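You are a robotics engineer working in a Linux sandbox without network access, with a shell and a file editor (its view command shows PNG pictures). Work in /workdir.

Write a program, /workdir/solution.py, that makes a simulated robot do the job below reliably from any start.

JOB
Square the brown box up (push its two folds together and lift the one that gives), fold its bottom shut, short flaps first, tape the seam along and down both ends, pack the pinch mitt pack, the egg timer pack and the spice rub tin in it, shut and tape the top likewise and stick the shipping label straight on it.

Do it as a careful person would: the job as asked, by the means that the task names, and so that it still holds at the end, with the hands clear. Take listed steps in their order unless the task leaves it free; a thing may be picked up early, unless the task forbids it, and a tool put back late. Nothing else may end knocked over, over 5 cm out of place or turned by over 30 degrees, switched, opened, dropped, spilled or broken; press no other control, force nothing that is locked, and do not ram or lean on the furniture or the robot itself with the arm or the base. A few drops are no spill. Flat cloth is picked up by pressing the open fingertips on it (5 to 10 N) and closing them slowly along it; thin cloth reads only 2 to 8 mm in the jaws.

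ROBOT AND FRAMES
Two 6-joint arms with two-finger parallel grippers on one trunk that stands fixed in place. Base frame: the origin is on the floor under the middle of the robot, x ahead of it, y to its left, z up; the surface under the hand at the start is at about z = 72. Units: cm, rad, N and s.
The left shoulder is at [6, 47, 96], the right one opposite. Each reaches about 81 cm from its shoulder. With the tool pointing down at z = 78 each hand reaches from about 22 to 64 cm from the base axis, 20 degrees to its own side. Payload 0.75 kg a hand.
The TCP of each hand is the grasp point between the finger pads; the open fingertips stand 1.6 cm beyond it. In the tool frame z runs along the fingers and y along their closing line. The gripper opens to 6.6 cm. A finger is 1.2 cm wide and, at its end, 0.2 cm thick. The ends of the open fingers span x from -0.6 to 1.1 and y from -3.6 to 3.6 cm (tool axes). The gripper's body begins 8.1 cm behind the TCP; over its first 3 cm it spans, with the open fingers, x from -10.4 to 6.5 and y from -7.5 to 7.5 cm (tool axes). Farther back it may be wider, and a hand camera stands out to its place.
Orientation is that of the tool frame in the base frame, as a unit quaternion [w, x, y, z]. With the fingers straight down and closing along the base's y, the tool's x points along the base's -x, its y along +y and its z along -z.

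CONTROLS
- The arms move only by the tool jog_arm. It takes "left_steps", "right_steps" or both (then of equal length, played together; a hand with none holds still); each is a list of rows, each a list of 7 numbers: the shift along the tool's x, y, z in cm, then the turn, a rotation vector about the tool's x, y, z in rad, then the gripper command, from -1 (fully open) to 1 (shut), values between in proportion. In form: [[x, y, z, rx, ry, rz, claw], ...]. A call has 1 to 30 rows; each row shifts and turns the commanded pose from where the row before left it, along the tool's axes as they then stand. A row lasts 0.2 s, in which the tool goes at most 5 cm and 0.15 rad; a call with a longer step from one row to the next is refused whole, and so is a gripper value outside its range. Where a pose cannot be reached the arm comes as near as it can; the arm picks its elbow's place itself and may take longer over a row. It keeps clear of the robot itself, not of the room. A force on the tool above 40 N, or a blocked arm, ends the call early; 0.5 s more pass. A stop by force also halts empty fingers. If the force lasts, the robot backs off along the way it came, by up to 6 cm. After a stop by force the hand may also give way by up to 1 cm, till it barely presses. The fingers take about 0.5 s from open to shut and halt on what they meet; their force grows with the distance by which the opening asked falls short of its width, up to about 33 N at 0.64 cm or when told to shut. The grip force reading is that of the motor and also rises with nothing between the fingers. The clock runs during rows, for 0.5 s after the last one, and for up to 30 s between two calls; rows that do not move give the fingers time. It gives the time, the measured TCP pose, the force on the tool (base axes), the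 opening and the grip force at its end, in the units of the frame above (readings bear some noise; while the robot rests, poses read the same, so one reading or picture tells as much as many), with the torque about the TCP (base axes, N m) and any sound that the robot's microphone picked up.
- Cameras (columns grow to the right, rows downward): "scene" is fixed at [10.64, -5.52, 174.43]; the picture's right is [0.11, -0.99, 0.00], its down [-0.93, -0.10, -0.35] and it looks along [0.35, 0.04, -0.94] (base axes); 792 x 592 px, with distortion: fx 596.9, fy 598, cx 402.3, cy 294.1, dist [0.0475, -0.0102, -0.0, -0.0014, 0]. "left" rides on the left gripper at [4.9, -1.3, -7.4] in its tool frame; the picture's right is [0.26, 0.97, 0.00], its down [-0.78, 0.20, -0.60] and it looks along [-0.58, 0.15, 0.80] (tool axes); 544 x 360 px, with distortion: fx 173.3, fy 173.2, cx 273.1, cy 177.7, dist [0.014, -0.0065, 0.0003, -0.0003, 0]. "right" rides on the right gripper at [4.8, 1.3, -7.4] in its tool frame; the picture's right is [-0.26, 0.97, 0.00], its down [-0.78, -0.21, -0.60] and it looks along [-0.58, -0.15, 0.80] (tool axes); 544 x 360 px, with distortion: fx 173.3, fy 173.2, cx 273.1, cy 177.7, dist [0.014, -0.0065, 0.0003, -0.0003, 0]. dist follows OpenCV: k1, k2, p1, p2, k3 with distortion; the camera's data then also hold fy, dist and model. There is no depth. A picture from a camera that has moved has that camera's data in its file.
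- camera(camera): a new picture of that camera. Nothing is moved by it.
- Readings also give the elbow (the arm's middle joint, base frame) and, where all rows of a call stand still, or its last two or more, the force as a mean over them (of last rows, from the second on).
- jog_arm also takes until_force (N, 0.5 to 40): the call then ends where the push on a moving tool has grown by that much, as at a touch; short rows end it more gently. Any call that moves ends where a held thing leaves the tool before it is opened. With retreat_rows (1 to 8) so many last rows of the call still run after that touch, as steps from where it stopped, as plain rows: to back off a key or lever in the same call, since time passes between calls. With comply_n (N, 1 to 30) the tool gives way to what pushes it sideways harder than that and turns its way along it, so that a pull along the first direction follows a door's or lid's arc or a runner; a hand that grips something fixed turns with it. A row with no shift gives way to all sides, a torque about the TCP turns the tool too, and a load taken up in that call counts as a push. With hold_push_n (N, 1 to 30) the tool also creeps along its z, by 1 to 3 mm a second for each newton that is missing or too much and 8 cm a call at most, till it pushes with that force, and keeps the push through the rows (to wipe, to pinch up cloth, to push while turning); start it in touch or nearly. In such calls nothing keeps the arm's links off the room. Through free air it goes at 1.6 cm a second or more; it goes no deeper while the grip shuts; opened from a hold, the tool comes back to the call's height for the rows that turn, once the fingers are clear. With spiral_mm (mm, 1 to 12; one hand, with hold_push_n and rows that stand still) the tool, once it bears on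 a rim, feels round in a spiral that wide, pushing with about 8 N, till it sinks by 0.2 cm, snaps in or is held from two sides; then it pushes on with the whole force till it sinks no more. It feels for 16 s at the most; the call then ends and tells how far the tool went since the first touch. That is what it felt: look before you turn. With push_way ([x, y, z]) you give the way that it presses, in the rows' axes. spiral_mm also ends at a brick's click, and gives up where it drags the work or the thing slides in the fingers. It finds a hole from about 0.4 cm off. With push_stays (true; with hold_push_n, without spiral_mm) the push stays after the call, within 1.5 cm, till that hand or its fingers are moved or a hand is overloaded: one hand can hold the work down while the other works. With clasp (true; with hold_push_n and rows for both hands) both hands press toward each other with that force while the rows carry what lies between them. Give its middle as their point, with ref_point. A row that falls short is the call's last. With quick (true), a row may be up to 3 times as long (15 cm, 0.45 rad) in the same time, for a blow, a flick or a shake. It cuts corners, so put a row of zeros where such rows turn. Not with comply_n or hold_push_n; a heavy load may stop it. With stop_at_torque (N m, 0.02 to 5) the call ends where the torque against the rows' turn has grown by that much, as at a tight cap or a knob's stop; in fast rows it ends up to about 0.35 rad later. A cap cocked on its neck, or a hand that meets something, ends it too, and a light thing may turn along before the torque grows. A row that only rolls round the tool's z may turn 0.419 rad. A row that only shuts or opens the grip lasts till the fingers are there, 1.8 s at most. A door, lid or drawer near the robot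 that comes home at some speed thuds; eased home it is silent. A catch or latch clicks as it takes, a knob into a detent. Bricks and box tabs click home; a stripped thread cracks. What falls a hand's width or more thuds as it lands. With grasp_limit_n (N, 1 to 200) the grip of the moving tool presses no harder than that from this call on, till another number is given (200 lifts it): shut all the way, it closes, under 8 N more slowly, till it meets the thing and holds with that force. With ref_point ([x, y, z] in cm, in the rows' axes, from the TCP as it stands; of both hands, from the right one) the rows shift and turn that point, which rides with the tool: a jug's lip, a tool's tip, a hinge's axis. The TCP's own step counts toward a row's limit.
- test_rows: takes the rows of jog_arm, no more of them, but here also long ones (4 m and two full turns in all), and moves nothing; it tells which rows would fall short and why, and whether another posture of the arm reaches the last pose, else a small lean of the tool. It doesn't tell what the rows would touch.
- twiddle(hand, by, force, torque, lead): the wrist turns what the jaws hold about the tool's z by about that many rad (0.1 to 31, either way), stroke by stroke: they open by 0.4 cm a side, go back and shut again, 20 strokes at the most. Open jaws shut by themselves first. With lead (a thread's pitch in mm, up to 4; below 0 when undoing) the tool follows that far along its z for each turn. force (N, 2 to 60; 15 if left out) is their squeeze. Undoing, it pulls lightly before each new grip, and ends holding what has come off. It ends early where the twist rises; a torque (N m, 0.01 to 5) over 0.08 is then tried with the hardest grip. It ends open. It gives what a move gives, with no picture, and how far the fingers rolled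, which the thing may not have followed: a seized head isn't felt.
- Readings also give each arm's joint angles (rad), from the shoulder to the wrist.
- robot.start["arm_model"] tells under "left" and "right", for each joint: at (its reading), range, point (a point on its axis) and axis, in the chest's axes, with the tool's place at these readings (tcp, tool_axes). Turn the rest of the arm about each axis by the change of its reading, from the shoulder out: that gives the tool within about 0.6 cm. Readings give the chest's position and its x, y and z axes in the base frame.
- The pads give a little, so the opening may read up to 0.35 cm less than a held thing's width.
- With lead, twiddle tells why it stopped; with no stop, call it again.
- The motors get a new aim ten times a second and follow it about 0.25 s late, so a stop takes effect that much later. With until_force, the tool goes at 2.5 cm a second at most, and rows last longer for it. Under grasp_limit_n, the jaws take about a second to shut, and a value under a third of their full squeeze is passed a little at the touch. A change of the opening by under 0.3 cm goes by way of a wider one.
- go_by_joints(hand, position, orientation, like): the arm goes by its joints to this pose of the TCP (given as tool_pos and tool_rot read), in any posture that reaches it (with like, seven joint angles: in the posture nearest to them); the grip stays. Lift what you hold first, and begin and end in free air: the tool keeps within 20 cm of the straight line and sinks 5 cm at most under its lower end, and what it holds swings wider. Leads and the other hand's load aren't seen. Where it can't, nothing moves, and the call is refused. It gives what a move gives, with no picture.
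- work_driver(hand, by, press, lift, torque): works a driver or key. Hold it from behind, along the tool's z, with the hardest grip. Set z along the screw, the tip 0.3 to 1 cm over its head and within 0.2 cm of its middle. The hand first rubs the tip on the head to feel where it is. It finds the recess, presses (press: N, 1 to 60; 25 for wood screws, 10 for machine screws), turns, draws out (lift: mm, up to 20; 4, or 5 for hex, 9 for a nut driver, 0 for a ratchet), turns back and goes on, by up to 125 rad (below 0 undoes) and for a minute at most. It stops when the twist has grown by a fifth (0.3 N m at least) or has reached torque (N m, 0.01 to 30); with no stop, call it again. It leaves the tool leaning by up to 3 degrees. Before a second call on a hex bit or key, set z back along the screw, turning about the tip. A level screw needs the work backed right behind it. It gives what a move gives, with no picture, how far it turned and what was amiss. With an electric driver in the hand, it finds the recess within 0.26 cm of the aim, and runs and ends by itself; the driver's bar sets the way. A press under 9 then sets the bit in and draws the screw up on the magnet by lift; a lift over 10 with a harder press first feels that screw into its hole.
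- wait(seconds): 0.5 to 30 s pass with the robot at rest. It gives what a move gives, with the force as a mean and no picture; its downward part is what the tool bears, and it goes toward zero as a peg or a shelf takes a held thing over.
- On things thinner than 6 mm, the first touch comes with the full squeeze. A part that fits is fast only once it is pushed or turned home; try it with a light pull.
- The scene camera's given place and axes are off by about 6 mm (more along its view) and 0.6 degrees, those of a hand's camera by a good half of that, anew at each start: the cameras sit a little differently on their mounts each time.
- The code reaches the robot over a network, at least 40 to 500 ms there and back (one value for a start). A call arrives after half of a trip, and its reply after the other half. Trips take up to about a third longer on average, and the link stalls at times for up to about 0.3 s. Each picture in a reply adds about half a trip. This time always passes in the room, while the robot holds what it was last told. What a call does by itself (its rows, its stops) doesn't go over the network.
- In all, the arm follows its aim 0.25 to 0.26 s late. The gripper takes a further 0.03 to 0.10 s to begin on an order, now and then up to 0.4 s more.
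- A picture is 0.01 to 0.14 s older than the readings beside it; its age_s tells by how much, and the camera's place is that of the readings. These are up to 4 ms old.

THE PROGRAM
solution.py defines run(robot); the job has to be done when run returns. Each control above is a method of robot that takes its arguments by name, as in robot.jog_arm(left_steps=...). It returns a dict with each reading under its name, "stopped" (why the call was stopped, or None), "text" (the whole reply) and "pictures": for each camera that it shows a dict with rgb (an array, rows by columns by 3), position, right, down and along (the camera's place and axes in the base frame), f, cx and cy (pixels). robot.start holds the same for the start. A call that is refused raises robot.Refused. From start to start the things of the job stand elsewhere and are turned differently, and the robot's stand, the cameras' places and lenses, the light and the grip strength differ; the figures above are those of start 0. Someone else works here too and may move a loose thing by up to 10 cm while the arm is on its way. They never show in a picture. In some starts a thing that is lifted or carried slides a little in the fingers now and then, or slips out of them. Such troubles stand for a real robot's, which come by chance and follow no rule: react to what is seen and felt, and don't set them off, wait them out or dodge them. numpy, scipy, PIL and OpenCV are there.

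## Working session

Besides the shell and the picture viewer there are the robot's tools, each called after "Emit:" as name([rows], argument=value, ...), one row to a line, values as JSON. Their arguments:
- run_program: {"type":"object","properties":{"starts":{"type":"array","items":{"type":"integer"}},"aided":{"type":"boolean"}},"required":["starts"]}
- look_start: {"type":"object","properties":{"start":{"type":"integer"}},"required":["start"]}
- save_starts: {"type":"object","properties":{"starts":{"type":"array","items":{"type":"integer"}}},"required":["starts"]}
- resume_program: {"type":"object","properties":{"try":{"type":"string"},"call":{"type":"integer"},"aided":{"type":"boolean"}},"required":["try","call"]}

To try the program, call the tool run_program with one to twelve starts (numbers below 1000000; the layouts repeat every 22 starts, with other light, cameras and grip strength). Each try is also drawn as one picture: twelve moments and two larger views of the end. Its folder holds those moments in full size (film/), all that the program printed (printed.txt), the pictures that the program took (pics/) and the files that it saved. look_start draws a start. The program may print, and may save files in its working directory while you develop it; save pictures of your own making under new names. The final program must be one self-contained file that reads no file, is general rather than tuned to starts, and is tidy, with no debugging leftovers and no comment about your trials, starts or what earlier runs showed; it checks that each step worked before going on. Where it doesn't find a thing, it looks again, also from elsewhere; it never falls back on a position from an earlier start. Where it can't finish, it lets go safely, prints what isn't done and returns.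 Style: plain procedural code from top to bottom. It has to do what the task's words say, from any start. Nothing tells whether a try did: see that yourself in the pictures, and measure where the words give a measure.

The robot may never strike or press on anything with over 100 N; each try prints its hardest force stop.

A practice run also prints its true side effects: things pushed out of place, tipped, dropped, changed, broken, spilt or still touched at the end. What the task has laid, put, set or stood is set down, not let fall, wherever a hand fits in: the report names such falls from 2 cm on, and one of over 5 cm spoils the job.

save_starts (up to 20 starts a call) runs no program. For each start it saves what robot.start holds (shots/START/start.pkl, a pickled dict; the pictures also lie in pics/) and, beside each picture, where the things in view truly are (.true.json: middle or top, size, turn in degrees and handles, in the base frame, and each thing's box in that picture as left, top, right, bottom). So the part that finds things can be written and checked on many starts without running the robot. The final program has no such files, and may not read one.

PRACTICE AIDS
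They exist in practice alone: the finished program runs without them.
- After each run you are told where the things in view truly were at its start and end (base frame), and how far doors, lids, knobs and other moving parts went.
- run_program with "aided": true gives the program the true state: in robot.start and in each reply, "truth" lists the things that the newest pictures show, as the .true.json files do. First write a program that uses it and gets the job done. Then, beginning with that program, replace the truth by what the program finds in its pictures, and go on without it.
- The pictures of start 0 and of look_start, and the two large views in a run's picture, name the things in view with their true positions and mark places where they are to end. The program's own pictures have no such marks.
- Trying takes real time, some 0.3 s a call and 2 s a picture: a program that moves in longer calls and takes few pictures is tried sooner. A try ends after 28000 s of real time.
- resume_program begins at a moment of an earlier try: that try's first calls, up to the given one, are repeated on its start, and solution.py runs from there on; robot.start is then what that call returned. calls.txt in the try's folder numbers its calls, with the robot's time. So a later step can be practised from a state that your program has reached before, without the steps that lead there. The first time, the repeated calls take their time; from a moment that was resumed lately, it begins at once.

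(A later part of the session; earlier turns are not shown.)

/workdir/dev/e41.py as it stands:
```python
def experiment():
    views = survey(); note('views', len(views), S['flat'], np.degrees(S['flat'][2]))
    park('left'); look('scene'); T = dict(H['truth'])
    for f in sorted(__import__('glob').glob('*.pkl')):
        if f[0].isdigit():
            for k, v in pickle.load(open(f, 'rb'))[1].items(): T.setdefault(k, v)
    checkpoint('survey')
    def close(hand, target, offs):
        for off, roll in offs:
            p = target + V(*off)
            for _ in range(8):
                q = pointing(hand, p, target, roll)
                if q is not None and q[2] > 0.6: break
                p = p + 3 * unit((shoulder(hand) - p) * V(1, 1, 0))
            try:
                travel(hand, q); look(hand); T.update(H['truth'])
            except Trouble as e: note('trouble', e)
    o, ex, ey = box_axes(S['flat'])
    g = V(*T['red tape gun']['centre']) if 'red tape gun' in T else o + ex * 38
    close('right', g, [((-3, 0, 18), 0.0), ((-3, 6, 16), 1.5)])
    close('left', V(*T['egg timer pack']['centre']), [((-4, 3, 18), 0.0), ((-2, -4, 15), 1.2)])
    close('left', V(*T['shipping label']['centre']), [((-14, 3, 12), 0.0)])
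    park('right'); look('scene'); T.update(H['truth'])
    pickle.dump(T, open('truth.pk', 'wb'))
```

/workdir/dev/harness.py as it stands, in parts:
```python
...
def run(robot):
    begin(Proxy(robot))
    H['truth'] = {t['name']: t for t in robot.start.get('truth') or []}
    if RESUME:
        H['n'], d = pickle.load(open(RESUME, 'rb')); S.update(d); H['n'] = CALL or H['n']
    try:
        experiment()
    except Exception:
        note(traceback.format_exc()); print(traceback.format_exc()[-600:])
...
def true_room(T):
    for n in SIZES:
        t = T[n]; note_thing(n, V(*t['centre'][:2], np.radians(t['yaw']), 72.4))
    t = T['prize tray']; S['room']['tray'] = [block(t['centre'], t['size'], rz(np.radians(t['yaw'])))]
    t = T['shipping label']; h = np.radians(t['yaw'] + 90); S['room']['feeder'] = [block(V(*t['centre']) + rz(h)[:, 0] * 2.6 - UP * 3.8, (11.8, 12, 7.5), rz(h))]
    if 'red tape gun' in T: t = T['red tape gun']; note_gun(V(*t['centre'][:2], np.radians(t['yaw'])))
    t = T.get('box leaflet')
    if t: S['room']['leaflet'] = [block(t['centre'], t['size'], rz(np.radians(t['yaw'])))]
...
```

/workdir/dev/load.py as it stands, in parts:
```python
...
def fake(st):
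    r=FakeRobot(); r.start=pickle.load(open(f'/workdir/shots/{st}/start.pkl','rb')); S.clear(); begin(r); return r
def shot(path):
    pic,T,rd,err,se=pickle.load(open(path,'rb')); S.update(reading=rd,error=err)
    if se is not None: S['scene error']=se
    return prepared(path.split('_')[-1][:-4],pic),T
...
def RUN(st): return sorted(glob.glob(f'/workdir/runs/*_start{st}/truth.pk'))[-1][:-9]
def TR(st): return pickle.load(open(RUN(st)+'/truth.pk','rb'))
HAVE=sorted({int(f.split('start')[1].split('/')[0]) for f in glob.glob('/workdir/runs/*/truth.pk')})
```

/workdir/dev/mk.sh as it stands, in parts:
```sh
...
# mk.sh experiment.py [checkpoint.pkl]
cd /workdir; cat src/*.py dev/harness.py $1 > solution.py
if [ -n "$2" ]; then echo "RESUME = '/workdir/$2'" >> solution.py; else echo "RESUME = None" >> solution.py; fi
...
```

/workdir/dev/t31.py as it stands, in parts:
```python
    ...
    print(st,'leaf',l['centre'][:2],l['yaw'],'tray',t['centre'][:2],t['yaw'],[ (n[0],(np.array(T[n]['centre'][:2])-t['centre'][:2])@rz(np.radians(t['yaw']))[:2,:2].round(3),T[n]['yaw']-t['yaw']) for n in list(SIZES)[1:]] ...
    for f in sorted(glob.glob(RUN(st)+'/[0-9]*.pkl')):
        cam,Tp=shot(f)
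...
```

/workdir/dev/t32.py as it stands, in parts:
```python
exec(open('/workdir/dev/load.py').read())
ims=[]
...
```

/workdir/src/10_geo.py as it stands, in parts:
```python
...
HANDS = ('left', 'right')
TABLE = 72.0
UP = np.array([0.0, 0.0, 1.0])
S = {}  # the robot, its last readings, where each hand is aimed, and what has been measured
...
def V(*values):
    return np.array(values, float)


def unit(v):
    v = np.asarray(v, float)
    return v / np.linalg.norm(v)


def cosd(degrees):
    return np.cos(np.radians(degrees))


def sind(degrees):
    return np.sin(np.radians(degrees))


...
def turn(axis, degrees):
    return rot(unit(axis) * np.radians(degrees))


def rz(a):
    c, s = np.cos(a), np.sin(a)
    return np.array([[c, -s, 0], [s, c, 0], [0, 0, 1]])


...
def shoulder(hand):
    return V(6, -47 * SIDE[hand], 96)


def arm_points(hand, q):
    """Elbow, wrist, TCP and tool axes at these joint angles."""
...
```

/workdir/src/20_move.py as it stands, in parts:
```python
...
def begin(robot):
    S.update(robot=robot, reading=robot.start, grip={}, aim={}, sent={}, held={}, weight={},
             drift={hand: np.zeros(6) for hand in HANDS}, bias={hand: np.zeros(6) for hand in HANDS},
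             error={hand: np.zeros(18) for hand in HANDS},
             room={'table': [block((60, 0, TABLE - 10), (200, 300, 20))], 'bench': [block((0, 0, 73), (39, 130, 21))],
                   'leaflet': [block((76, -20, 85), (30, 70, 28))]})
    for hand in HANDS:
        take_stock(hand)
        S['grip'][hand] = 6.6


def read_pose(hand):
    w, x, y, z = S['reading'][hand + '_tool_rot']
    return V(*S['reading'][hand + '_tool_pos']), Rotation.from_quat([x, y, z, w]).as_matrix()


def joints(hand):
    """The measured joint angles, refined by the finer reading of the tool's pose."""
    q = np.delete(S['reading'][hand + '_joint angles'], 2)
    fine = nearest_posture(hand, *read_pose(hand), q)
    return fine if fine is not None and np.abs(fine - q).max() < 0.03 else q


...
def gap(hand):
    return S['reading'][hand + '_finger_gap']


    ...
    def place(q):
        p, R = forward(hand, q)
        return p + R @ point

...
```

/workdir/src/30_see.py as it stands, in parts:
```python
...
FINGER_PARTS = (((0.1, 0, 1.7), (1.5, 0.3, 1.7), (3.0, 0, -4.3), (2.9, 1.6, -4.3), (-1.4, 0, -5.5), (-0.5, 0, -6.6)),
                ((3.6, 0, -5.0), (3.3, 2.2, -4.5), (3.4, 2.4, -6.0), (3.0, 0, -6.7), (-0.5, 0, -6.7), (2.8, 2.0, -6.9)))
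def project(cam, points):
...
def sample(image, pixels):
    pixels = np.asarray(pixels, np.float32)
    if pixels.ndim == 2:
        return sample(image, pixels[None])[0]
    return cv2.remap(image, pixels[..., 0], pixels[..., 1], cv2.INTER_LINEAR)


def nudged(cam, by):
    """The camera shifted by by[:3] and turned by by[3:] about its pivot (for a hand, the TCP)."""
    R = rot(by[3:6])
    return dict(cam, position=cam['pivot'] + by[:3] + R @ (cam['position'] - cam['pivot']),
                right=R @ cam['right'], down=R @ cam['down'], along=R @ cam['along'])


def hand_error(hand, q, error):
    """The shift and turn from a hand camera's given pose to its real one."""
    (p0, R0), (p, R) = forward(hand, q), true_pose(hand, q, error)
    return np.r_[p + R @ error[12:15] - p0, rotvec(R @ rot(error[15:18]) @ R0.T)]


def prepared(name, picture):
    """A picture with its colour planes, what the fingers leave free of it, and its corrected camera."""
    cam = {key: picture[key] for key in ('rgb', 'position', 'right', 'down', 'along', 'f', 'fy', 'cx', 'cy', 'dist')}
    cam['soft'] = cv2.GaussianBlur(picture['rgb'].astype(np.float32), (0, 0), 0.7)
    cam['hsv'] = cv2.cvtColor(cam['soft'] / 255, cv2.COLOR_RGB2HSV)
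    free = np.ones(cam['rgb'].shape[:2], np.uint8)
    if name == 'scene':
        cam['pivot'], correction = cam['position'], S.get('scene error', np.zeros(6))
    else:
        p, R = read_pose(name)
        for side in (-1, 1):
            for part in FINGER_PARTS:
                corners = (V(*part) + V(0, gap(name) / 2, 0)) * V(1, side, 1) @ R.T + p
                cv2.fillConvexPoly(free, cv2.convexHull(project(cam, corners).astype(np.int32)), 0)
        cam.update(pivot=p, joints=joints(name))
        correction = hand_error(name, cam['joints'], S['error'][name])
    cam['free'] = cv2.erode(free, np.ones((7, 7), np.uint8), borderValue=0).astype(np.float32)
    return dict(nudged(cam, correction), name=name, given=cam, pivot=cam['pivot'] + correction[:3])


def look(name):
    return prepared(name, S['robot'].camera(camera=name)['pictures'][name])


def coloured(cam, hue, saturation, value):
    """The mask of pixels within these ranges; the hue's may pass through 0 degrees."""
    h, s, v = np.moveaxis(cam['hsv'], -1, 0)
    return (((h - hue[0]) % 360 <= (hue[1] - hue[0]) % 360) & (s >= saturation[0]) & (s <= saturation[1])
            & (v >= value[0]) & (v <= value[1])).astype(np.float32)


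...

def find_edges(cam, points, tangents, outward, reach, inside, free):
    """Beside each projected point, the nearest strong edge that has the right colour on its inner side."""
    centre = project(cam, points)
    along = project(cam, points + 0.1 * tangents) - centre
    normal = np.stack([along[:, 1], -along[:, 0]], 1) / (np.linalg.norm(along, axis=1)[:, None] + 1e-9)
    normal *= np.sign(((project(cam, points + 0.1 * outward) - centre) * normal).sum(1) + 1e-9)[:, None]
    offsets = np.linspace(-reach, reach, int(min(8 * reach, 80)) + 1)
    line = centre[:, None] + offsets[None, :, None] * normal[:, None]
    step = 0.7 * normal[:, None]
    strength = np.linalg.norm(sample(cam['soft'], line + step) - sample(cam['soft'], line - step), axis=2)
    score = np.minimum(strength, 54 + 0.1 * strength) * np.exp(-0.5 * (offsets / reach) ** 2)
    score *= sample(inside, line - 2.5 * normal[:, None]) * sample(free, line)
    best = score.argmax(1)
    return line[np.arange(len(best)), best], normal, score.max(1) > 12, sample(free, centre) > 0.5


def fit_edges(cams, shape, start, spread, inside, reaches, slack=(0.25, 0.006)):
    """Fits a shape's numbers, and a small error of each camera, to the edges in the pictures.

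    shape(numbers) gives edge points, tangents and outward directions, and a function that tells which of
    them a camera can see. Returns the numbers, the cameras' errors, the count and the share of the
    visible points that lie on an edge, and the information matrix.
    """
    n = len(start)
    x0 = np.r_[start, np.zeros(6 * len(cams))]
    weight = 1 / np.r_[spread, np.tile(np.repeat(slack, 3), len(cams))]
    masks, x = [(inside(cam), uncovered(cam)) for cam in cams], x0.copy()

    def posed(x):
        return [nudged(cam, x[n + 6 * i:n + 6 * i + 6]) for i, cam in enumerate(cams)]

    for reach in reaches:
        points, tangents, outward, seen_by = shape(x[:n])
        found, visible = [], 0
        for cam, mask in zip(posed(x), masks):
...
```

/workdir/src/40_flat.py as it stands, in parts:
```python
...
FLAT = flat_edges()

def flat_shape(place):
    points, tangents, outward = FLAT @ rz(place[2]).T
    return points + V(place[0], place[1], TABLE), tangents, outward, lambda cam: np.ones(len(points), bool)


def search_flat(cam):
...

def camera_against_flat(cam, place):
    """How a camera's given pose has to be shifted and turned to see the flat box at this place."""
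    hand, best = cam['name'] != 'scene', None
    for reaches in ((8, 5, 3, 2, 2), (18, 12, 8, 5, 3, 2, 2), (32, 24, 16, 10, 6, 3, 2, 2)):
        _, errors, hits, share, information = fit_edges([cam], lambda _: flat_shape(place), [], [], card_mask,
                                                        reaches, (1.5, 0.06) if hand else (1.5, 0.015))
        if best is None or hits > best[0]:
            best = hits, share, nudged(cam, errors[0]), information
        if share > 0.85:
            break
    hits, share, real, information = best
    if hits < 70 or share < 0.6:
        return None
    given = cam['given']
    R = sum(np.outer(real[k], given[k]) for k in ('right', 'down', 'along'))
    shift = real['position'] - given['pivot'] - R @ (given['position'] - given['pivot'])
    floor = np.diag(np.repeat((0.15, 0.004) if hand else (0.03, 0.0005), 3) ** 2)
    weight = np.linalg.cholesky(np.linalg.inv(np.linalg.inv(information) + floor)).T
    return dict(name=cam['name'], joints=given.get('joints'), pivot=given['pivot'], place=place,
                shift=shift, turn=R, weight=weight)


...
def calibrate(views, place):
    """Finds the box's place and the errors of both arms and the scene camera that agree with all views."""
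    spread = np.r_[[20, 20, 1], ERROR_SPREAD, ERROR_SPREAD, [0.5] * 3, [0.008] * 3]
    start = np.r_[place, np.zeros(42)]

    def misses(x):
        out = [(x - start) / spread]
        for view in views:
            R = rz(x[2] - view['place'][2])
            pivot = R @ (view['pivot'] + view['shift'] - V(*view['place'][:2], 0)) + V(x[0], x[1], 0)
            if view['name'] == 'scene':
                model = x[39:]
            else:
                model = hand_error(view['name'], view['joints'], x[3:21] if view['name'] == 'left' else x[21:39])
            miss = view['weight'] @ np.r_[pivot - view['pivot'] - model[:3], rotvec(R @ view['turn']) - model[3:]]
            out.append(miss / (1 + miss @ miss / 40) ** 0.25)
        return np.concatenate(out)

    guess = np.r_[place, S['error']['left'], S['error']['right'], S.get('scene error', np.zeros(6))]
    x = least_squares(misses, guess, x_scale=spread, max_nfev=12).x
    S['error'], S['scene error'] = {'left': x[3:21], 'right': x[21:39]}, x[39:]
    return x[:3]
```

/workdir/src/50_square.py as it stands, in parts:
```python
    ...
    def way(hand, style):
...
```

View /workdir/view/v.png

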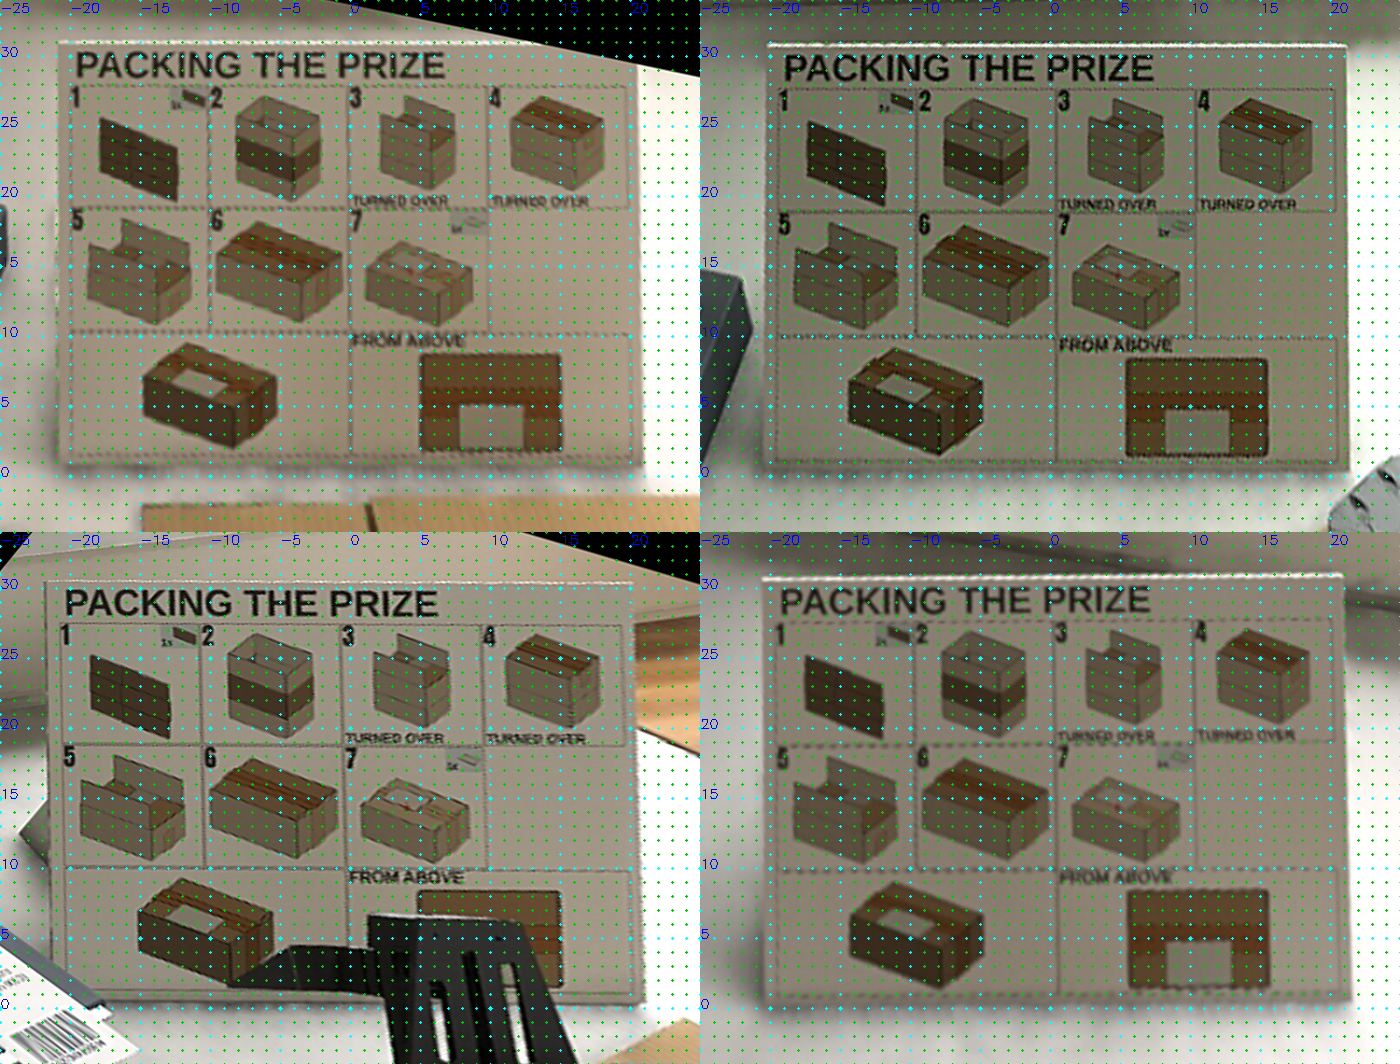

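```bash
cd /workdir && python3 - <<'E'
s=open('src/30_see.py').read()
a=s.index('def coloured'); b=s.index('def find_edges')
s=s[:a]+'''def coloured(hues, pale, dark=0.2):
    """A function that tells for each pixel how well it has a hue in this range and is neither paler nor darker."""
    def tone(cam):
        h, s, v = np.moveaxis(cam['hsv'], -1, 0)
        return ((h - hues[0]) % 360 <= (hues[1] - hues[0]) % 360) * np.clip((s - pale) / 0.1, 0, 1) * (v > dark)
    return tone


def bright(cam):
    return np.clip(np.log(cam['hsv'][..., 2] + 0.02) / 1.6 + 1, 0, 1)


def dim(cam):
    return 1 - bright(cam)


RED, BLUE, GREEN = coloured((340, 19), 0.2), coloured((185, 230), 0.14), coloured((65, 160), 0.14, 0.1)
CARD, ORANGE = coloured((20, 52), 0.19), coloured((20, 45), 0.55, 0.3)


def uncovered(cam):
    """The mask of pixels that show no dark part of the robot."""
    if 'uncovered' not in cam:
        dark = ((cam['hsv'][..., 1] < 0.25) & (cam['hsv'][..., 2] < 0.3)).astype(np.uint8)
        dark = cv2.morphologyEx(dark, cv2.MORPH_OPEN, np.ones((7, 7), np.uint8))
        cam['uncovered'] = cam['free'] * (1 - cv2.dilate(dark, np.ones((5, 5), np.uint8)))
    return cam['uncovered']


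def edge_points(edges, spacing=0.6):
    """Points along edges (start, end, further directions), with each one's tangent and those directions."""
    rows = []
    for a, b, *directions in edges:
        a, b = V(*a), V(*b)
        n = max(1, round(np.linalg.norm(b - a) / spacing))
        rows += [(a + (b - a) * t, unit(b - a), *directions) for t in (np.arange(n) + 0.5) / n]
    return np.array(rows).transpose(1, 0, 2)


def rectangle(x0, x1, y0, y1):
    return V((x0, y0, 0), (x1, y0, 0), (x1, y1, 0), (x0, y1, 0))


def circle(middle, radius):
    return V(*[(middle[0] + radius * cosd(a), middle[1] + radius * sind(a), 0) for a in range(0, 360, 15)])


def prism(ring, low, high, spacing=0.6):
    """An upright convex solid: its edge points with the normals of the faces that meet there, and its planes."""
    following = np.roll(ring, -1, 0)
    sides = [unit(np.cross(b - a, UP)) for a, b in zip(ring, following)]
    edges = []
    for i, (a, b) in enumerate(zip(ring, following)):
        edges += [(a + UP * low, b + UP * low, sides[i], -UP), (a + UP * high, b + UP * high, sides[i], UP),
                  (a + UP * low, a + UP * high, sides[i - 1], sides[i])]
    return edge_points(edges, spacing), V(*sides, UP, -UP), np.r_[(sides * ring).sum(1), high, -low]


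def cuboid(size, spacing=0.6):
    return prism(rectangle(-size[0] / 2, size[0] / 2, -size[1] / 2, size[1] / 2), 0, size[2], spacing)


def sideways(cam, points, tangents, outward):
    """Unit steps outward from an edge, square to the line of sight."""
    step = np.cross(points - cam['position'], tangents)
    return step * (np.sign((step * outward).sum(1)) / (np.linalg.norm(step, axis=1) + 1e-9))[:, None]


def pierced(part, origin, ways, farthest):
    """Which of the rays from an origin meet a placed solid within so many times their length."""
    (_, normals, levels), R, at = part
    speed = ways @ R @ normals.T + 1e-12
    meets = (levels - normals @ ((origin - at) @ R)) / speed
    enters, leaves = np.where(speed < 0, meets, 0).max(1), np.where(speed > 0, meets, np.inf).min(1)
    return enters < np.minimum(leaves, farthest)


def outline(parts, screens=()):
    """The shape of placed solids (solid, axes, place) of one colour: their joint outline, where no screen hides it."""
    points = np.vstack([solid[0][0] @ R.T + at for solid, R, at in parts])
    tangents, first, second = np.concatenate([solid[0][1:] @ R.T for solid, R, _ in parts], 1)

    def seen_by(cam):
        view = points - cam['position']
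        seen = (first * view).sum(1) * (second * view).sum(1) < 0
        beside = view + 0.4 * sideways(cam, points, tangents, first + second)
        for part in parts:
            seen &= ~pierced(part, cam['position'], beside, np.inf)
        for part in screens:
            seen &= ~pierced(part, cam['position'], view, 0.99)
        return seen

    return points, tangents, first + second, seen_by


def drawn(edges, R, at):
    """The shape of placed edges that are never hidden."""
    points, tangents, outward = edges @ R.T
    return points + at, tangents, outward, lambda cam: np.ones(len(points), bool)


def ring_edges(ring):
    return [(a, b, unit(np.cross(b - a, UP))) for a, b in zip(ring, np.roll(ring, -1, 0))]


def search(cams, shape, tone, start, span, turns, step=1.0):
    """Tries the shape at places (x, y, heading, ...) round a start, for the best contrast of a tone across its edges."""
    xs, ys = (np.arange(-np.ceil(half / step), np.ceil(half / step) + 1) * step for half in np.broadcast_to(span, 2))
    shifts = V(*[(x, y, 0) for x in xs for y in ys])
    images = [np.dstack([tone(cam), cam['free']]).astype(np.float32) for cam in cams]
    best = (-np.inf, None)
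    for by in turns:
        numbers = start + np.eye(len(start))[2] * by
        points, tangents, outward, seen_by = shape(numbers)
        score = -1e-4 * np.linalg.norm(shifts, axis=1)
        for cam, image in zip(cams, images):
            use = np.flatnonzero(seen_by(cam) & ((points - cam['position']) @ cam['along'] > 2))
            use = use[::max(1, round(len(use) / 50))]
            if len(use):
                out = sideways(cam, points[use], tangents[use], outward[use]) * step * 0.8
                inner, outer = (sample(image, project(cam, shifts[:, None] + points[use] + side)) for side in (-out, out))
                score = score + ((inner[..., 0] - outer[..., 0]) * inner[..., 1] * outer[..., 1]).mean(1)
        numbers[:2] += shifts[score.argmax(), :2]
        best = max(best, (score.max(), numbers), key=lambda entry: entry[0])
    return best[1]


'''+s[b:]
s=s.replace("masks, x = [(inside(cam), uncovered(cam)) for cam in cams], x0.copy()","masks, x = [(inside(cam).astype(np.float32), cam['free']) for cam in cams], x0.copy()")
open('src/30_see.py','w').write(s)
E
grep -n "card_mask\|uncovered" src/*.py | cut -c1-150
```

```text
src/30_see.py:93:def uncovered(cam):
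src/30_see.py:95:    if 'uncovered' not in cam:
src/30_see.py:98:        cam['uncovered'] = cam['free'] * (1 - cv2.dilate(dark, np.ones((5, 5), np.uint8)))
src/30_see.py:99:    return cam['uncovered']
src/40_flat.py:25:    colour, free = card_mask(cam, 0.45), uncovered(cam)
src/40_flat.py:44:        _, errors, hits, share, information = fit_edges([cam], lambda _: flat_shape(place), [], [], card_mask,
src/45_survey.py:10:    place = fit_edges([scene], flat_shape, search_flat(scene), (3, 3, 0.1), card_mask, (12, 8, 5, 3, 2))[0]
```

```bash
cd /workdir && python3 - <<'E'
s=open('src/30_see.py').read()
a=s.index('def uncovered'); b=s.index('def edge_points')
s=s[:a]+s[b:]
a=s.index('def prepared'); b=s.index('def look(')
s=s[:a]+'''def arm_balls(hand):
    """Middles and radii of balls that cover an arm."""
    elbow, wrist, p, R = arm_points(hand, joints(hand))
    links = ((shoulder(hand), elbow, 6.5), (elbow, wrist, 5.0), (wrist, p - R[:, 2] * 12, 4.5),
             (p + R @ V(0, -6, -9.5), p + R @ V(0, 6, -9.5), 3.2), (p + R @ V(5, 0, -9), p + R @ V(-8, 0, -12.5), 3.6))
    balls = [(a + (b - a) * t, radius) for a, b, radius in links for t in np.linspace(0, 1, 9)]
    return balls + [(p + R @ V(0.3, side * (gap(hand) / 2 + t), 1 - 8 * t), 0.9 + 2 * t)
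                    for side in (-1, 1) for t in np.linspace(0, 1, 8)]


def prepared(name, picture):
    """A picture with its colour planes, what the arms leave free of it, and its corrected camera."""
    cam = {key: picture[key] for key in ('rgb', 'position', 'right', 'down', 'along', 'f', 'fy', 'cx', 'cy', 'dist')}
    cam['soft'] = cv2.GaussianBlur(picture['rgb'].astype(np.float32), (0, 0), 0.7)
    cam['hsv'] = cv2.cvtColor(cam['soft'] / 255, cv2.COLOR_RGB2HSV)
    free = np.ones(cam['rgb'].shape[:2], np.uint8)
    for middle, radius in [ball for hand in HANDS if hand != name for ball in arm_balls(hand)]:
        depth = (middle - cam['position']) @ cam['along']
        if depth > radius:
            cv2.circle(free, project(cam, middle).astype(int).tolist(), int(cam['f'] * radius / depth), 0, -1)
    if name == 'scene':
        cam['pivot'], correction = cam['position'], S['error']['scene']
    else:
        p, R = read_pose(name)
        for side in (-1, 1):
            for part in FINGER_PARTS:
                corners = (V(*part) + V(0, gap(name) / 2, 0)) * V(1, side, 1) @ R.T + p
                cv2.fillConvexPoly(free, cv2.convexHull(project(cam, corners).astype(np.int32)), 0)
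        cam.update(pivot=p, joints=joints(name))
        correction = hand_error(name, cam['joints'], S['error'][name])
    cam['free'] = cv2.erode(free, np.ones((7, 7), np.uint8), borderValue=0).astype(np.float32)
    return dict(nudged(cam, correction), name=name, given=cam, pivot=cam['pivot'] + correction[:3])


'''+s[b:]
open('src/30_see.py','w').write(s)

s=open('src/20_move.py').read()
s=s.replace("error={hand: np.zeros(18) for hand in HANDS},","error={'left': np.zeros(18), 'right': np.zeros(18), 'scene': np.zeros(6)},")
open('src/20_move.py','w').write(s)
s=open('src/40_flat.py').read()
a=s.index('def flat_shape'); b=s.index('def camera_against_flat')
s=s[:a]+'''def flat_shape(place):
    return drawn(FLAT, rz(place[2]), V(place[0], place[1], TABLE))


'''+s[b:]
s=s.replace('card_mask','CARD').replace("S.get('scene error', np.zeros(6))","S['error']['scene']").replace("S['error'], S['scene error'] = {'left': x[3:21], 'right': x[21:39]}, x[39:]","S['error'] = {'left': x[3:21], 'right': x[21:39], 'scene': x[39:]}")
open('src/40_flat.py','w').write(s)
s=open('dev/load.py').read()
s=s.replace("if se is not None: S['scene error']=se","S['error'].setdefault('scene',se if se is not None else np.zeros(6))")
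open('dev/load.py','w').write(s)
s=open('dev/harness.py').read()
s=s.replace("S.update(d); H['n']","S.update(d); S['error'].setdefault('scene', d.get('scene error')); H['n']")
open('dev/harness.py','w').write(s)
E
cat > src/35_things.py <<'E'


# ---------------------------------------------------------------- finding things
# A place is x, y and a heading; that of a thing to pack also has the height of its foot.

SIZES = {'spice rub tin': V(5.6, 5.6, 4.0), 'egg timer pack': V(7.5, 5.0, 3.6), 'pinch mitt pack': V(10.5, 5.2, 4.0)}
TONES = {'spice rub tin': GREEN, 'egg timer pack': BLUE, 'pinch mitt pack': RED}
SOLIDS = {name: prism(circle((0, 0), 2.75), 0, 4) if 'tin' in name else cuboid(size, 0.4) for name, size in SIZES.items()}
TRAY, FEEDER, LABEL, LABEL_HEIGHT = V(17, 29, 0.8), V(11.8, 12, 7.5), V(11.4, 7.6), 7.55
TRAY_SOLID, FEEDER_SOLID = cuboid(TRAY, 1), cuboid(FEEDER)
LABEL_EDGES = edge_points(ring_edges(rectangle(-5.7, 5.7, -3.8, 3.8)), 0.4)
# The leaflet's board leans back; its drawings are (across, up, half width, half height).
LEAFLET_LEAN = 62
DRAWINGS = edge_points([edge for x, y, a, b in ((-15, 22.3, 2.8, 2), (-5, 23, 3, 3), (5, 23, 2.7, 3), (15, 23.3, 3.2, 2.8),
                                                (-15, 14, 3.6, 3), (-5, 14.3, 4.4, 2.7), (5, 13.3, 3.8, 2.4),
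                                                (-10, 5.2, 4.7, 2.9), (10, 4.8, 5, 3.5))
                        for edge in ring_edges(rectangle(x - a, x + a, y - b, y + b))], 4)
# The gun's axes: u from the handle to the head, v to the left and w up, as it lies on the table.
ROLLER, ROLL, GUN_HEIGHT = V(14.15, -5.05, 0), V(3.6, 0.8, 0), 2.9
HANDLE, HUB = prism(rectangle(-15.3, -3.2, -2.8, -0.6), -1.5, 1.5, 0.4), prism(circle(ROLL, 3.8), 2.5, 2.55)
TAPE_ROLL = prism(circle(ROLL, 5.5), -2.3, 2.5)


def standing(place, height=0.0):
    """The axes and the foot of something at a place, so high above the table."""
    return rz(place[2]), V(place[0], place[1], TABLE + height)


def thing_shape(name):
    return lambda place: outline([(SOLIDS[name], *standing(place, place[3] - TABLE))])


def tray_shape(place):
    return outline([(TRAY_SOLID, *standing(place))])


def label_shape(place):
    return drawn(LABEL_EDGES, *standing(place, LABEL_HEIGHT))


def feeder_shape(place):
    """The dark feeder round the label at this place."""
    R, at = standing(place)
    body, label = outline([(FEEDER_SOLID, R, at + R[:, 0] * 2.6)]), label_shape(place)
    backed = (label[0] - at) @ R[:, 0] > -3
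    return (*[np.vstack([a, b[backed] * sign]) for a, b, sign in zip(body, label, (1, 1, -1))],
            lambda cam: np.r_[body[3](cam), np.ones(backed.sum(), bool)])


def leaflet_axes(place):
    return rz(place[2]) @ turn((1, 0, 0), LEAFLET_LEAN)


def leaflet_shape(place):
    return drawn(DRAWINGS, leaflet_axes(place), standing(place)[1])


def gun_shape(place):
    stand = standing(place, GUN_HEIGHT)
    return outline([(HANDLE, *stand), (HUB, *stand)], [(TAPE_ROLL, *stand)])


def turns(most, step):
    """Turns in radians of up to so many degrees either way."""
    return np.radians(np.arange(-most, most + 0.1, step))


def refined(cams, shape, tone, start, spread=(1, 1, 0.1)):
    """The numbers of a shape fitted to the pictures, or None if too little of it shows there."""
    numbers, _, hits, share, _ = fit_edges(cams, shape, start, spread, tone, (7, 5, 3, 2, 2))
    note('     fit', numbers, hits, round(share, 2))
    return numbers if hits >= 25 and share > 0.45 else None
E
cat > dev/t33.py <<'E'
exec(open('/workdir/dev/load.py').read())
def err(p,t,per=360):
    d=p[:2]-t[:2]; a=(np.degrees(p[2]-t[2])+per/2)%per-per/2
    return '%5.1f %5.1f %4.0f'%(d[0],d[1],a)
N=[]
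def note(*a): N.append('(%d %.2f)'%a[2:])
ims=[]
for st in HAVE:
    T=TR(st); fake(st); fs=sorted(glob.glob(RUN(st)+'/[0-9]*.pkl')); sc=[f for f in fs if 'scene' in f]
    cams={f:shot(f)[0] for f in fs}; k=fs.index(sc[0])
    left=[cams[f] for f in fs[k:] if 'left' in f]; right=[cams[f] for f in fs[k:] if 'right' in f]; scene=[cams[f] for f in sc]
    tp=lambda n,o=0: V(*T[n]['centre'][:2],np.radians(T[n]['yaw']+o))
    out=[]; t0=time.time()
    def go(tag,cs,shape,tone,start,span,tn,truth,per,spread=(1,1,.1),step=1.0):
        p=search(cs,shape,tone,start,span,tn,step); q=refined(cs,shape,tone,p,spread)
        out.append(tag+' '+(err(q,truth,per) if q is not None else 'NONE '+err(p,truth,per))+N.pop())
    for n in SIZES:
        go(n[0],scene+left[:1],thing_shape(n),TONES[n],V(42,20,0,72.4),(22,26),[0] if 'tin' in n else turns(80,20),tp(n),1 if 'tin' in n else 180,(1,1,.1,.01),1.5)
    go('T',scene+left[:1],tray_shape,dim,V(*T['egg timer pack']['centre'][:2],0)+V(2,1,0),8,turns(87,6),tp('prize tray'),180)
    go('F',scene+left[:1],feeder_shape,dim,V(62,14,0),(16,22),turns(45,9),tp('shipping label',90),360,step=1.2)
    go('G',scene+right[:1],gun_shape,RED,V(40,-55,0),(16,20),turns(42,6),tp('red tape gun'),360)
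    p=search(scene,leaflet_shape,dim,V(64,-18,-np.pi/2),(16,24),turns(24,4),1.5); p=search(scene,leaflet_shape,dim,p,2,turns(4,1),0.8)
    if 'box leaflet' in T:
        t=tp('box leaflet'); t[:2]-=rz(t[2])[:2,1]*9.65; out.append('L '+err(p,t))
    else: out.append('L? %.0f %.0f %.0f'%(p[0],p[1],np.degrees(p[2])))
    print('%2d'%st,'|'.join(out),'%.0fs'%(time.time()-t0))
E
python3 dev/t33.py
```

```text
 0 s   0.2  -0.4   -0(66 0.61)|e   0.5  -0.3    0(203 0.85)|p   0.4  -0.3   -0(244 0.97)|T   0.6  -0.3    0(225 0.90)|F   1.0  -0.3   -0(341 0.81)|G   0.3  -0.3    1(152 0.94)|L? 69 -21 -80 1s
 1 s NONE   1.6   1.0    0(42 0.40)|e   0.9  -1.0   -0(160 0.67)|p   0.8  -0.8   -1(261 0.92)|T  -0.1  -0.4   -0(191 0.74)|F   1.5   0.3   -4(380 0.77)|G  -0.0  -0.4   -1(179 0.83)|L? 68 -14 -82 1s
 2 s  -0.4   0.1    0(39 0.51)|e   0.4  -0.4   -2(99 0.60)|p  -0.6  -0.0    0(180 0.71)|T  -0.7   0.3   -1(185 0.93)|F   0.3  -0.2   -0(402 0.81)|G  -0.2   0.2    1(186 0.77)|L  -0.6  -0.3    0 1s
 4 s   0.1  -0.1    0(62 0.54)|e   0.9  -0.8    1(141 0.67)|p   0.3  -0.5    0(201 0.74)|T  -0.2  -0.3    1(187 0.82)|F   1.1  -0.2    0(389 0.79)|G   0.5  -0.5    0(158 0.79)|L   0.8  -0.8    2 1s
 5 s  -0.6   0.0    0(71 0.72)|e   0.2  -0.9    0(191 0.80)|p  -0.5  -0.3    1(226 0.85)|T  -0.6  -0.1   -0(208 0.87)|F   0.7  -0.2   -0(422 0.85)|G  -0.7  -0.0    1(151 0.84)|L? 68 -11 -98 1s
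 6 s   0.5   1.7   -0(36 0.47)|e   0.1   0.1   -1(104 0.65)|p   0.0   0.2   -0(177 0.77)|T  -0.2   0.4   -0(145 0.71)|F   1.1   0.1    0(406 0.82)|G   0.8   0.3    1(153 0.84)|L   0.7   0.5    1 1s
 7 s NONE   0.6   0.3    0(40 0.40)|e   1.1  -0.4    0(151 0.63)|p   0.3   0.0   -1(153 0.56)|T   0.1   0.4    0(188 0.79)|F   1.3  -0.3   -1(390 0.79)|G   0.6   0.5    1(83 0.85)|L   0.3  -0.0   -1 1s
 8 s   0.2   0.3    0(67 0.63)|e   1.1  -0.5   -0(167 0.74)|p   0.4   0.0   -0(241 0.90)|T   0.1  -0.1    0(170 0.77)|F   0.9  -0.3    0(380 0.84)|G   1.0  -0.0    1(231 0.92)|L   0.3   0.3    0 1s
 9 s   0.7  -0.0    0(53 0.59)|e  -0.4  -0.5   -1(96 0.60)|p  -0.3  -0.7   -0(107 0.53)|T  -0.8  -0.1   -0(188 0.87)|F   0.4  -0.4   -1(327 0.79)|G  -1.1   0.5    0(178 0.79)|L? 68 -22 -89 1s
10 s  -0.3  -0.3   -0(77 0.68)|e  -0.1  -0.2   -0(171 0.80)|p   0.5  -0.8   -1(177 0.80)|T  -0.2  -0.0   -0(183 0.81)|F   0.9  -0.7   -1(351 0.82)|G  -0.0   0.1   -1(165 0.71)|L  -0.1  -0.3    0 1s
13 s NONE   1.0   0.0    0(45 0.39)|e NONE   1.2   0.2  -22(41 0.17)|p NONE  -0.4   0.5    1(91 0.38)|T  -0.6   0.8   -0(176 0.71)|F   1.3   0.1    0(349 0.78)|G  -0.1   0.5    0(302 0.80)|L   0.3  -0.1    1 1s
20 s   0.6   0.1   -0(36 0.57)|e  -0.0   0.1    0(109 0.68)|p  -0.1   0.0   -1(166 0.72)|T  -0.4  -0.1    0(166 0.83)|F   0.5   0.0    0(311 0.76)|G  -0.0   0.1    0(140 0.90)|L? 61 -33 -87 1s
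21 s   0.9  -0.7    0(61 0.58)|e   0.8  -0.6   -0(116 0.54)|p   1.0  -0.7    1(169 0.85)|T   0.5  -0.6   -0(183 0.86)|F   1.4  -0.5   -0(333 0.85)|G   0.3  -0.4    0(119 0.91)|L   0.8  -0.8    1 1s
```

```bash
cd /workdir && cat >> dev/load.py <<'E'
def overlay(cam,shape,tone,size=260,pad=1.25):
    P,Tg,O,seen=shape; use=seen(cam)&((P-cam['position'])@cam['along']>2); px=project(cam,P)
    tgt,nrm,good,free=find_edges(cam,P,Tg,O,2,tone(cam).astype(np.float32),cam['free'])
    hit=good&(np.abs(((px-tgt)*nrm).sum(1))<1)
    q=np.clip(px[use],0,cam['rgb'].shape[1::-1]) if use.any() else V((0,0),(100,100)); c=(q.max(0)+q.min(0))/2; k=size/max((q.max(0)-q.min(0)).max()*pad,30)
    im=cam['rgb'][:,:,::-1].copy(); im[cam['free']<0.5]//=2
    im=cv2.warpAffine(im,V((k,0,size/2-k*c[0]),(0,k,size/2-k*c[1])),(size,size),flags=cv2.INTER_CUBIC)
    for p,h,f in zip(px[use],hit[use],free[use]): cv2.circle(im,((p-c)*k+size/2).astype(int).tolist(),1,(0,255,0) if h else (255,0,255) if f else (255,128,0),-1)
    return im
def sheet(ims,cols):
    ims=ims+[0*ims[0]]*(-len(ims)%cols)
    cv2.imwrite('/workdir/view/v.png',np.vstack([np.hstack(ims[i:i+cols]) for i in range(0,len(ims),cols)]))
E
cat > dev/t34.py <<'E'
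exec(open('/workdir/dev/load.py').read())
ims=[]
for st in (13,1,7,9):
    T=TR(st); fake(st); fs=sorted(glob.glob(RUN(st)+'/[0-9]*.pkl')); sc=[f for f in fs if 'scene' in f]
    k=fs.index(sc[0]); left=[shot(f)[0] for f in fs[k:] if 'left' in f]; scene=[shot(f)[0] for f in sc]
    for cam in scene[0],left[0]:
      for n in SIZES:
        p=V(*T[n]['centre'][:2],np.radians(T[n]['yaw']),72.4)
        p=search([cam],thing_shape(n),TONES[n],p,2,[0]); p=fit_edges([cam],thing_shape(n),p,(1,1,.1,.01),TONES[n],(7,5,3,2,2))[0]
        ims.append(overlay(cam,thing_shape(n)(p),TONES[n],230))
sheet(ims,6)
E
python3 dev/t34.py
```

```text
(no output)
```

View /workdir/view/v.png

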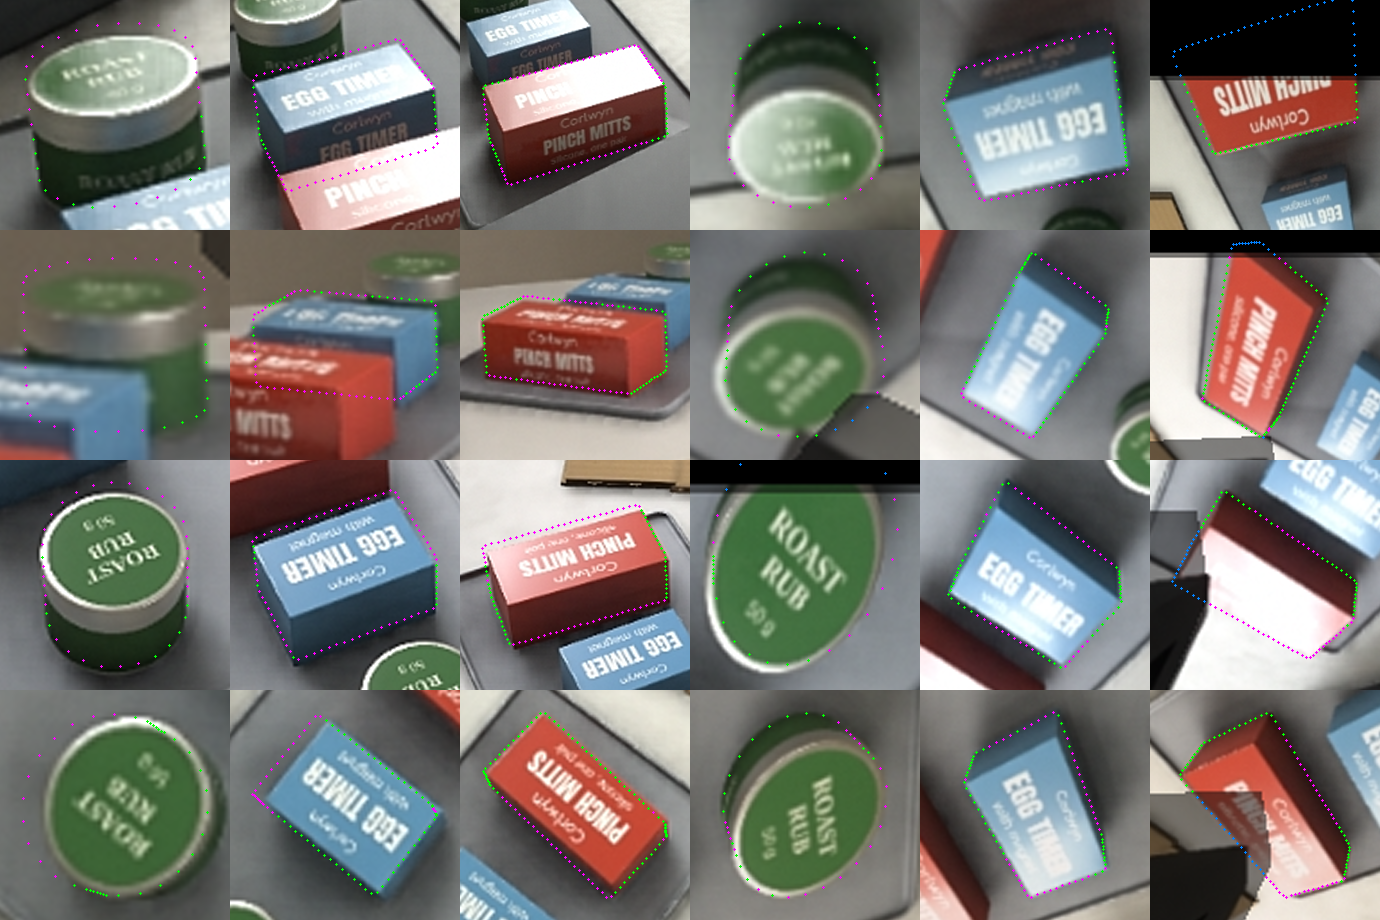

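```bash
cd /workdir && python3 - <<'E'
s=open('src/30_see.py').read()
s=s.replace("RED, BLUE, GREEN = coloured((340, 19), 0.2), coloured((185, 230), 0.14), coloured((65, 160), 0.14, 0.1)","RED, BLUE, GREEN = coloured((340, 19), 0.18), coloured((185, 230), 0.16), coloured((65, 160), 0.14)")
s=s.replace("def coloured(hues, pale, dark=0.2):","def coloured(hues, pale, dark=0.08):").replace("coloured((20, 52), 0.19)","coloured((20, 52), 0.19, 0.16)")
s=s.replace('''def drawn(edges''','''def rim(solid, R, at):
    """The shape of those top edges of a placed solid whose side faces a camera sees."""
    points, tangents, sides, _ = solid[0][:, solid[0][3, :, 2] == 1] @ R.T
    points = points + at
    return points, tangents, R[:, 2] - sides, lambda cam: (sides * (points - cam['position'])).sum(1) < -2


def joined(*shapes):
    return (*[np.vstack(group) for group in list(zip(*shapes))[:3]], lambda cam: np.hstack([shape[3](cam) for shape in shapes]))


def drawn(edges''')
s=s.replace('''    """Tries the shape at places (x, y, heading, ...) round a start, for the best contrast of a tone across its edges."""''','''    """Tries a shape at places (x, y, heading, ...) round a start. Returns the one where a tone differs most across its edges."""''')
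s=s.replace('''def find_edges(''','''def contrast(cams, shape, tone, step=0.6):
    """How much more of a tone there is inside a shape's edges than outside, where they show; 0 if too little shows."""
    points, tangents, outward, seen_by = shape
    total = weight = 0.0
    for cam in cams:
        image, out = np.dstack([tone(cam), cam['free']]).astype(np.float32), sideways(cam, points, tangents, outward) * step
        inner, outer = (sample(image, project(cam, points + side)) for side in (-out, out))
        shows = inner[:, 1] * outer[:, 1] / max(1, seen_by(cam).sum()) * seen_by(cam)
        total, weight = total + shows @ (inner[:, 0] - outer[:, 0]), weight + shows.sum()
    return total / max(weight, 0.4)


def find_edges(''')
open('src/30_see.py','w').write(s)
s=open('src/35_things.py').read()
s=s.replace("prism(circle((0, 0), 2.75), 0, 4) if","prism(circle((0, 0), 2.7), 0, 2.7) if")
s=s.replace("TRAY, FEEDER, LABEL,","TIN_TOP, TIN_LID = edge_points(ring_edges(circle((0, 0), 2.55)), 0.3), prism(circle((0, 0), 2.65), 2.75, 4)\nTRAY, FEEDER, LABEL,")
s=s.replace('''    return lambda place: outline([(SOLIDS[name], *standing(place, place[3] - TABLE))])''','''    def shape(place):
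        R, at = standing(place, place[3] - TABLE)
        body = outline([(SOLIDS[name], R, at)], [(TIN_LID, R, at)] * ('tin' in name))
        return joined(body, rim(SOLIDS[name], R, at), *[drawn(TIN_TOP, R, at + UP * 4)] * ('tin' in name))
    return shape''')
a=s.index('    R, at = standing(place)\n    body, label'); b=s.index('def leaflet_axes')
s=s[:a]+'''    R, at = standing(place)
    backed = LABEL_EDGES[:, LABEL_EDGES[0, :, 0] > -3] * V(1, 1, -1)[:, None, None]
    return joined(outline([(FEEDER_SOLID, R, at + R[:, 0] * 2.6)]), drawn(backed, R, at + UP * LABEL_HEIGHT))


'''+s[b:]
a=s.index('def refined')
s=s[:a]+'''def refined(cams, shape, tone, start, spread=(1, 1, 0.1), least=0.25):
    """The numbers of a shape fitted to the pictures, or None if its tone does not show there."""
    numbers, _, hits, share, _ = fit_edges(cams, shape, start, spread, lambda cam: 0.3 + 0.7 * tone(cam), (6, 4, 3, 2, 2))
    note('     fit', numbers, hits, round(share, 2), round(contrast(cams, shape(numbers), tone), 2))
    return numbers if hits >= 25 and contrast(cams, shape(numbers), tone) > least else None
'''
open('src/35_things.py','w').write(s)
E
sed -i "s/'(%d %.2f)'%a\[2:\]/'(%.1f %.2f)'%a[3:]/; s/q=refined(cs,shape,tone,p,spread)/q=refined(cs,shape,tone,p,spread,0.1)/" dev/t33.py; python3 dev/t33.py
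sed -i "s/p=fit_edges(\[cam\],thing_shape(n),p,(1,1,.1,.01),TONES\[n\],(7,5,3,2,2))\[0\]/p=fit_edges([cam],thing_shape(n),p,(1,1,.1,.01),lambda c:.3+.7*TONES[n](c),(6,4,3,2,2))[0]/; s/(p),TONES\[n\],230/(p),lambda c:.3+.7*TONES[n](c),200/" dev/t34.py;  python3 dev/t34.py
```

```text
 0 s   0.3  -0.4    0(0.9 0.65)|e   0.5  -0.3    0(0.9 0.63)|p   0.4  -0.3    0(1.0 0.62)|T   0.6  -0.3    0(0.9 0.17)|F   1.0  -0.3    0(0.8 0.26)|G   0.3  -0.3    1(1.0 0.98)|L? 69 -21 -80 2s
 1 s   0.0  -2.2    0(0.4 0.37)|e   1.8   2.3   -1(0.5 0.26)|p   0.5  -0.6   -1(0.8 0.63)|T   0.3  -0.6   -1(0.9 0.18)|F   1.5   0.4   -4(0.8 0.24)|G  -0.0  -0.4   -1(0.8 0.98)|L? 68 -14 -82 2s
 2 s  -0.3   0.1    0(0.8 0.73)|e  -0.0   1.1   -1(0.4 0.20)|p   0.4  -0.3   -0(0.8 0.46)|T  -0.8   0.3   -1(0.9 0.27)|F   0.3  -0.3   -0(0.8 0.18)|G  -0.2   0.2    1(0.8 0.99)|L  -0.6  -0.3    0 2s
 4 s   0.3  -0.2    0(0.8 0.62)|e   0.3  -0.4    2(0.8 0.57)|p   0.3  -0.2   -0(0.9 0.66)|T  -0.1  -0.5    1(0.9 0.22)|F   1.0  -0.2    0(0.8 0.21)|G   0.5  -0.5    0(0.8 0.96)|L   0.8  -0.8    2 2s
 5 s  -0.4  -0.2   -0(0.8 0.79)|e  -0.2  -0.3   -0(0.8 0.63)|p  -0.5  -0.2    0(0.9 0.69)|T  -0.6  -0.1   -0(0.9 0.27)|F   0.8  -0.2   -0(0.9 0.21)|G  -0.7  -0.0    1(0.8 0.93)|L? 68 -11 -98 2s
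 6 s  -0.1   0.3    0(0.9 0.70)|e   0.0   0.1   -1(0.8 0.60)|p   0.0   0.2   -0(0.8 0.68)|T   0.1   0.4    0(0.8 0.22)|F   1.2   0.1    0(0.9 0.24)|G   0.8   0.3    0(0.8 0.98)|L   0.7   0.5    1 2s
 7 s   0.4   0.2    0(0.9 0.83)|e   0.5   0.0    0(0.8 0.64)|p   0.3  -0.1   -1(0.8 0.61)|T   0.2   0.4    0(0.8 0.22)|F   1.4  -0.3   -1(0.8 0.15)|G   0.7   0.5    1(0.8 0.99)|L   0.3  -0.0   -1 2s
 8 s   0.5   0.1    0(0.8 0.67)|e   1.3  -0.5   -1(0.6 0.42)|p   0.6   0.2    0(0.9 0.52)|T   0.2  -0.3    0(0.9 0.27)|F   1.1  -0.3    0(0.8 0.33)|G   1.0  -0.0    1(0.9 0.98)|L   0.3   0.3    0 2s
 9 s  -0.4  -0.3    0(0.9 0.69)|e  -0.5  -0.6   -1(0.8 0.46)|p  -0.4  -0.5   -0(0.8 0.63)|T  -0.8  -0.1   -0(0.9 0.23)|F   0.4  -0.4   -1(0.8 0.29)|G  -1.1   0.4    1(0.8 0.91)|L? 68 -22 -89 2s
10 s  -0.2  -0.3    0(0.9 0.60)|e   1.3   0.1   -1(0.5 0.15)|p   0.5  -0.9   -0(0.8 0.59)|T  -0.1   0.0   -0(0.9 0.24)|F   1.0  -0.7   -1(0.9 0.29)|G   0.0   0.1   -0(0.7 0.98)|L  -0.1  -0.3    0 2s
13 s  -4.9   2.6   -0(0.3 0.31)|e   1.1  -0.1    1(0.6 0.37)|p   0.1   0.1   -0(0.9 0.64)|T  -0.9   0.9   -0(0.7 0.24)|F   1.4   0.1    0(0.8 0.21)|G  -0.1   0.5    0(0.9 0.87)|L   0.3  -0.1    1 3s
20 s   0.6   0.0   -0(0.6 0.60)|e  -0.1  -0.0    0(0.9 0.60)|p   0.6   0.3   -1(0.8 0.56)|T  -0.4  -0.0   -0(0.9 0.24)|F   0.6  -0.0    0(0.8 0.34)|G  -0.0   0.1    0(0.9 0.92)|L? 61 -33 -87 2s
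21 s   0.5  -0.8   -0(0.8 0.60)|e   1.7  -0.9   -0(0.6 0.35)|p   0.7  -0.7    1(1.0 0.67)|T   0.5  -0.6   -0(0.9 0.23)|F   1.5  -0.5   -0(0.9 0.26)|G   0.5  -0.4    0(0.9 0.96)|L   0.8  -0.8    1 2s
```

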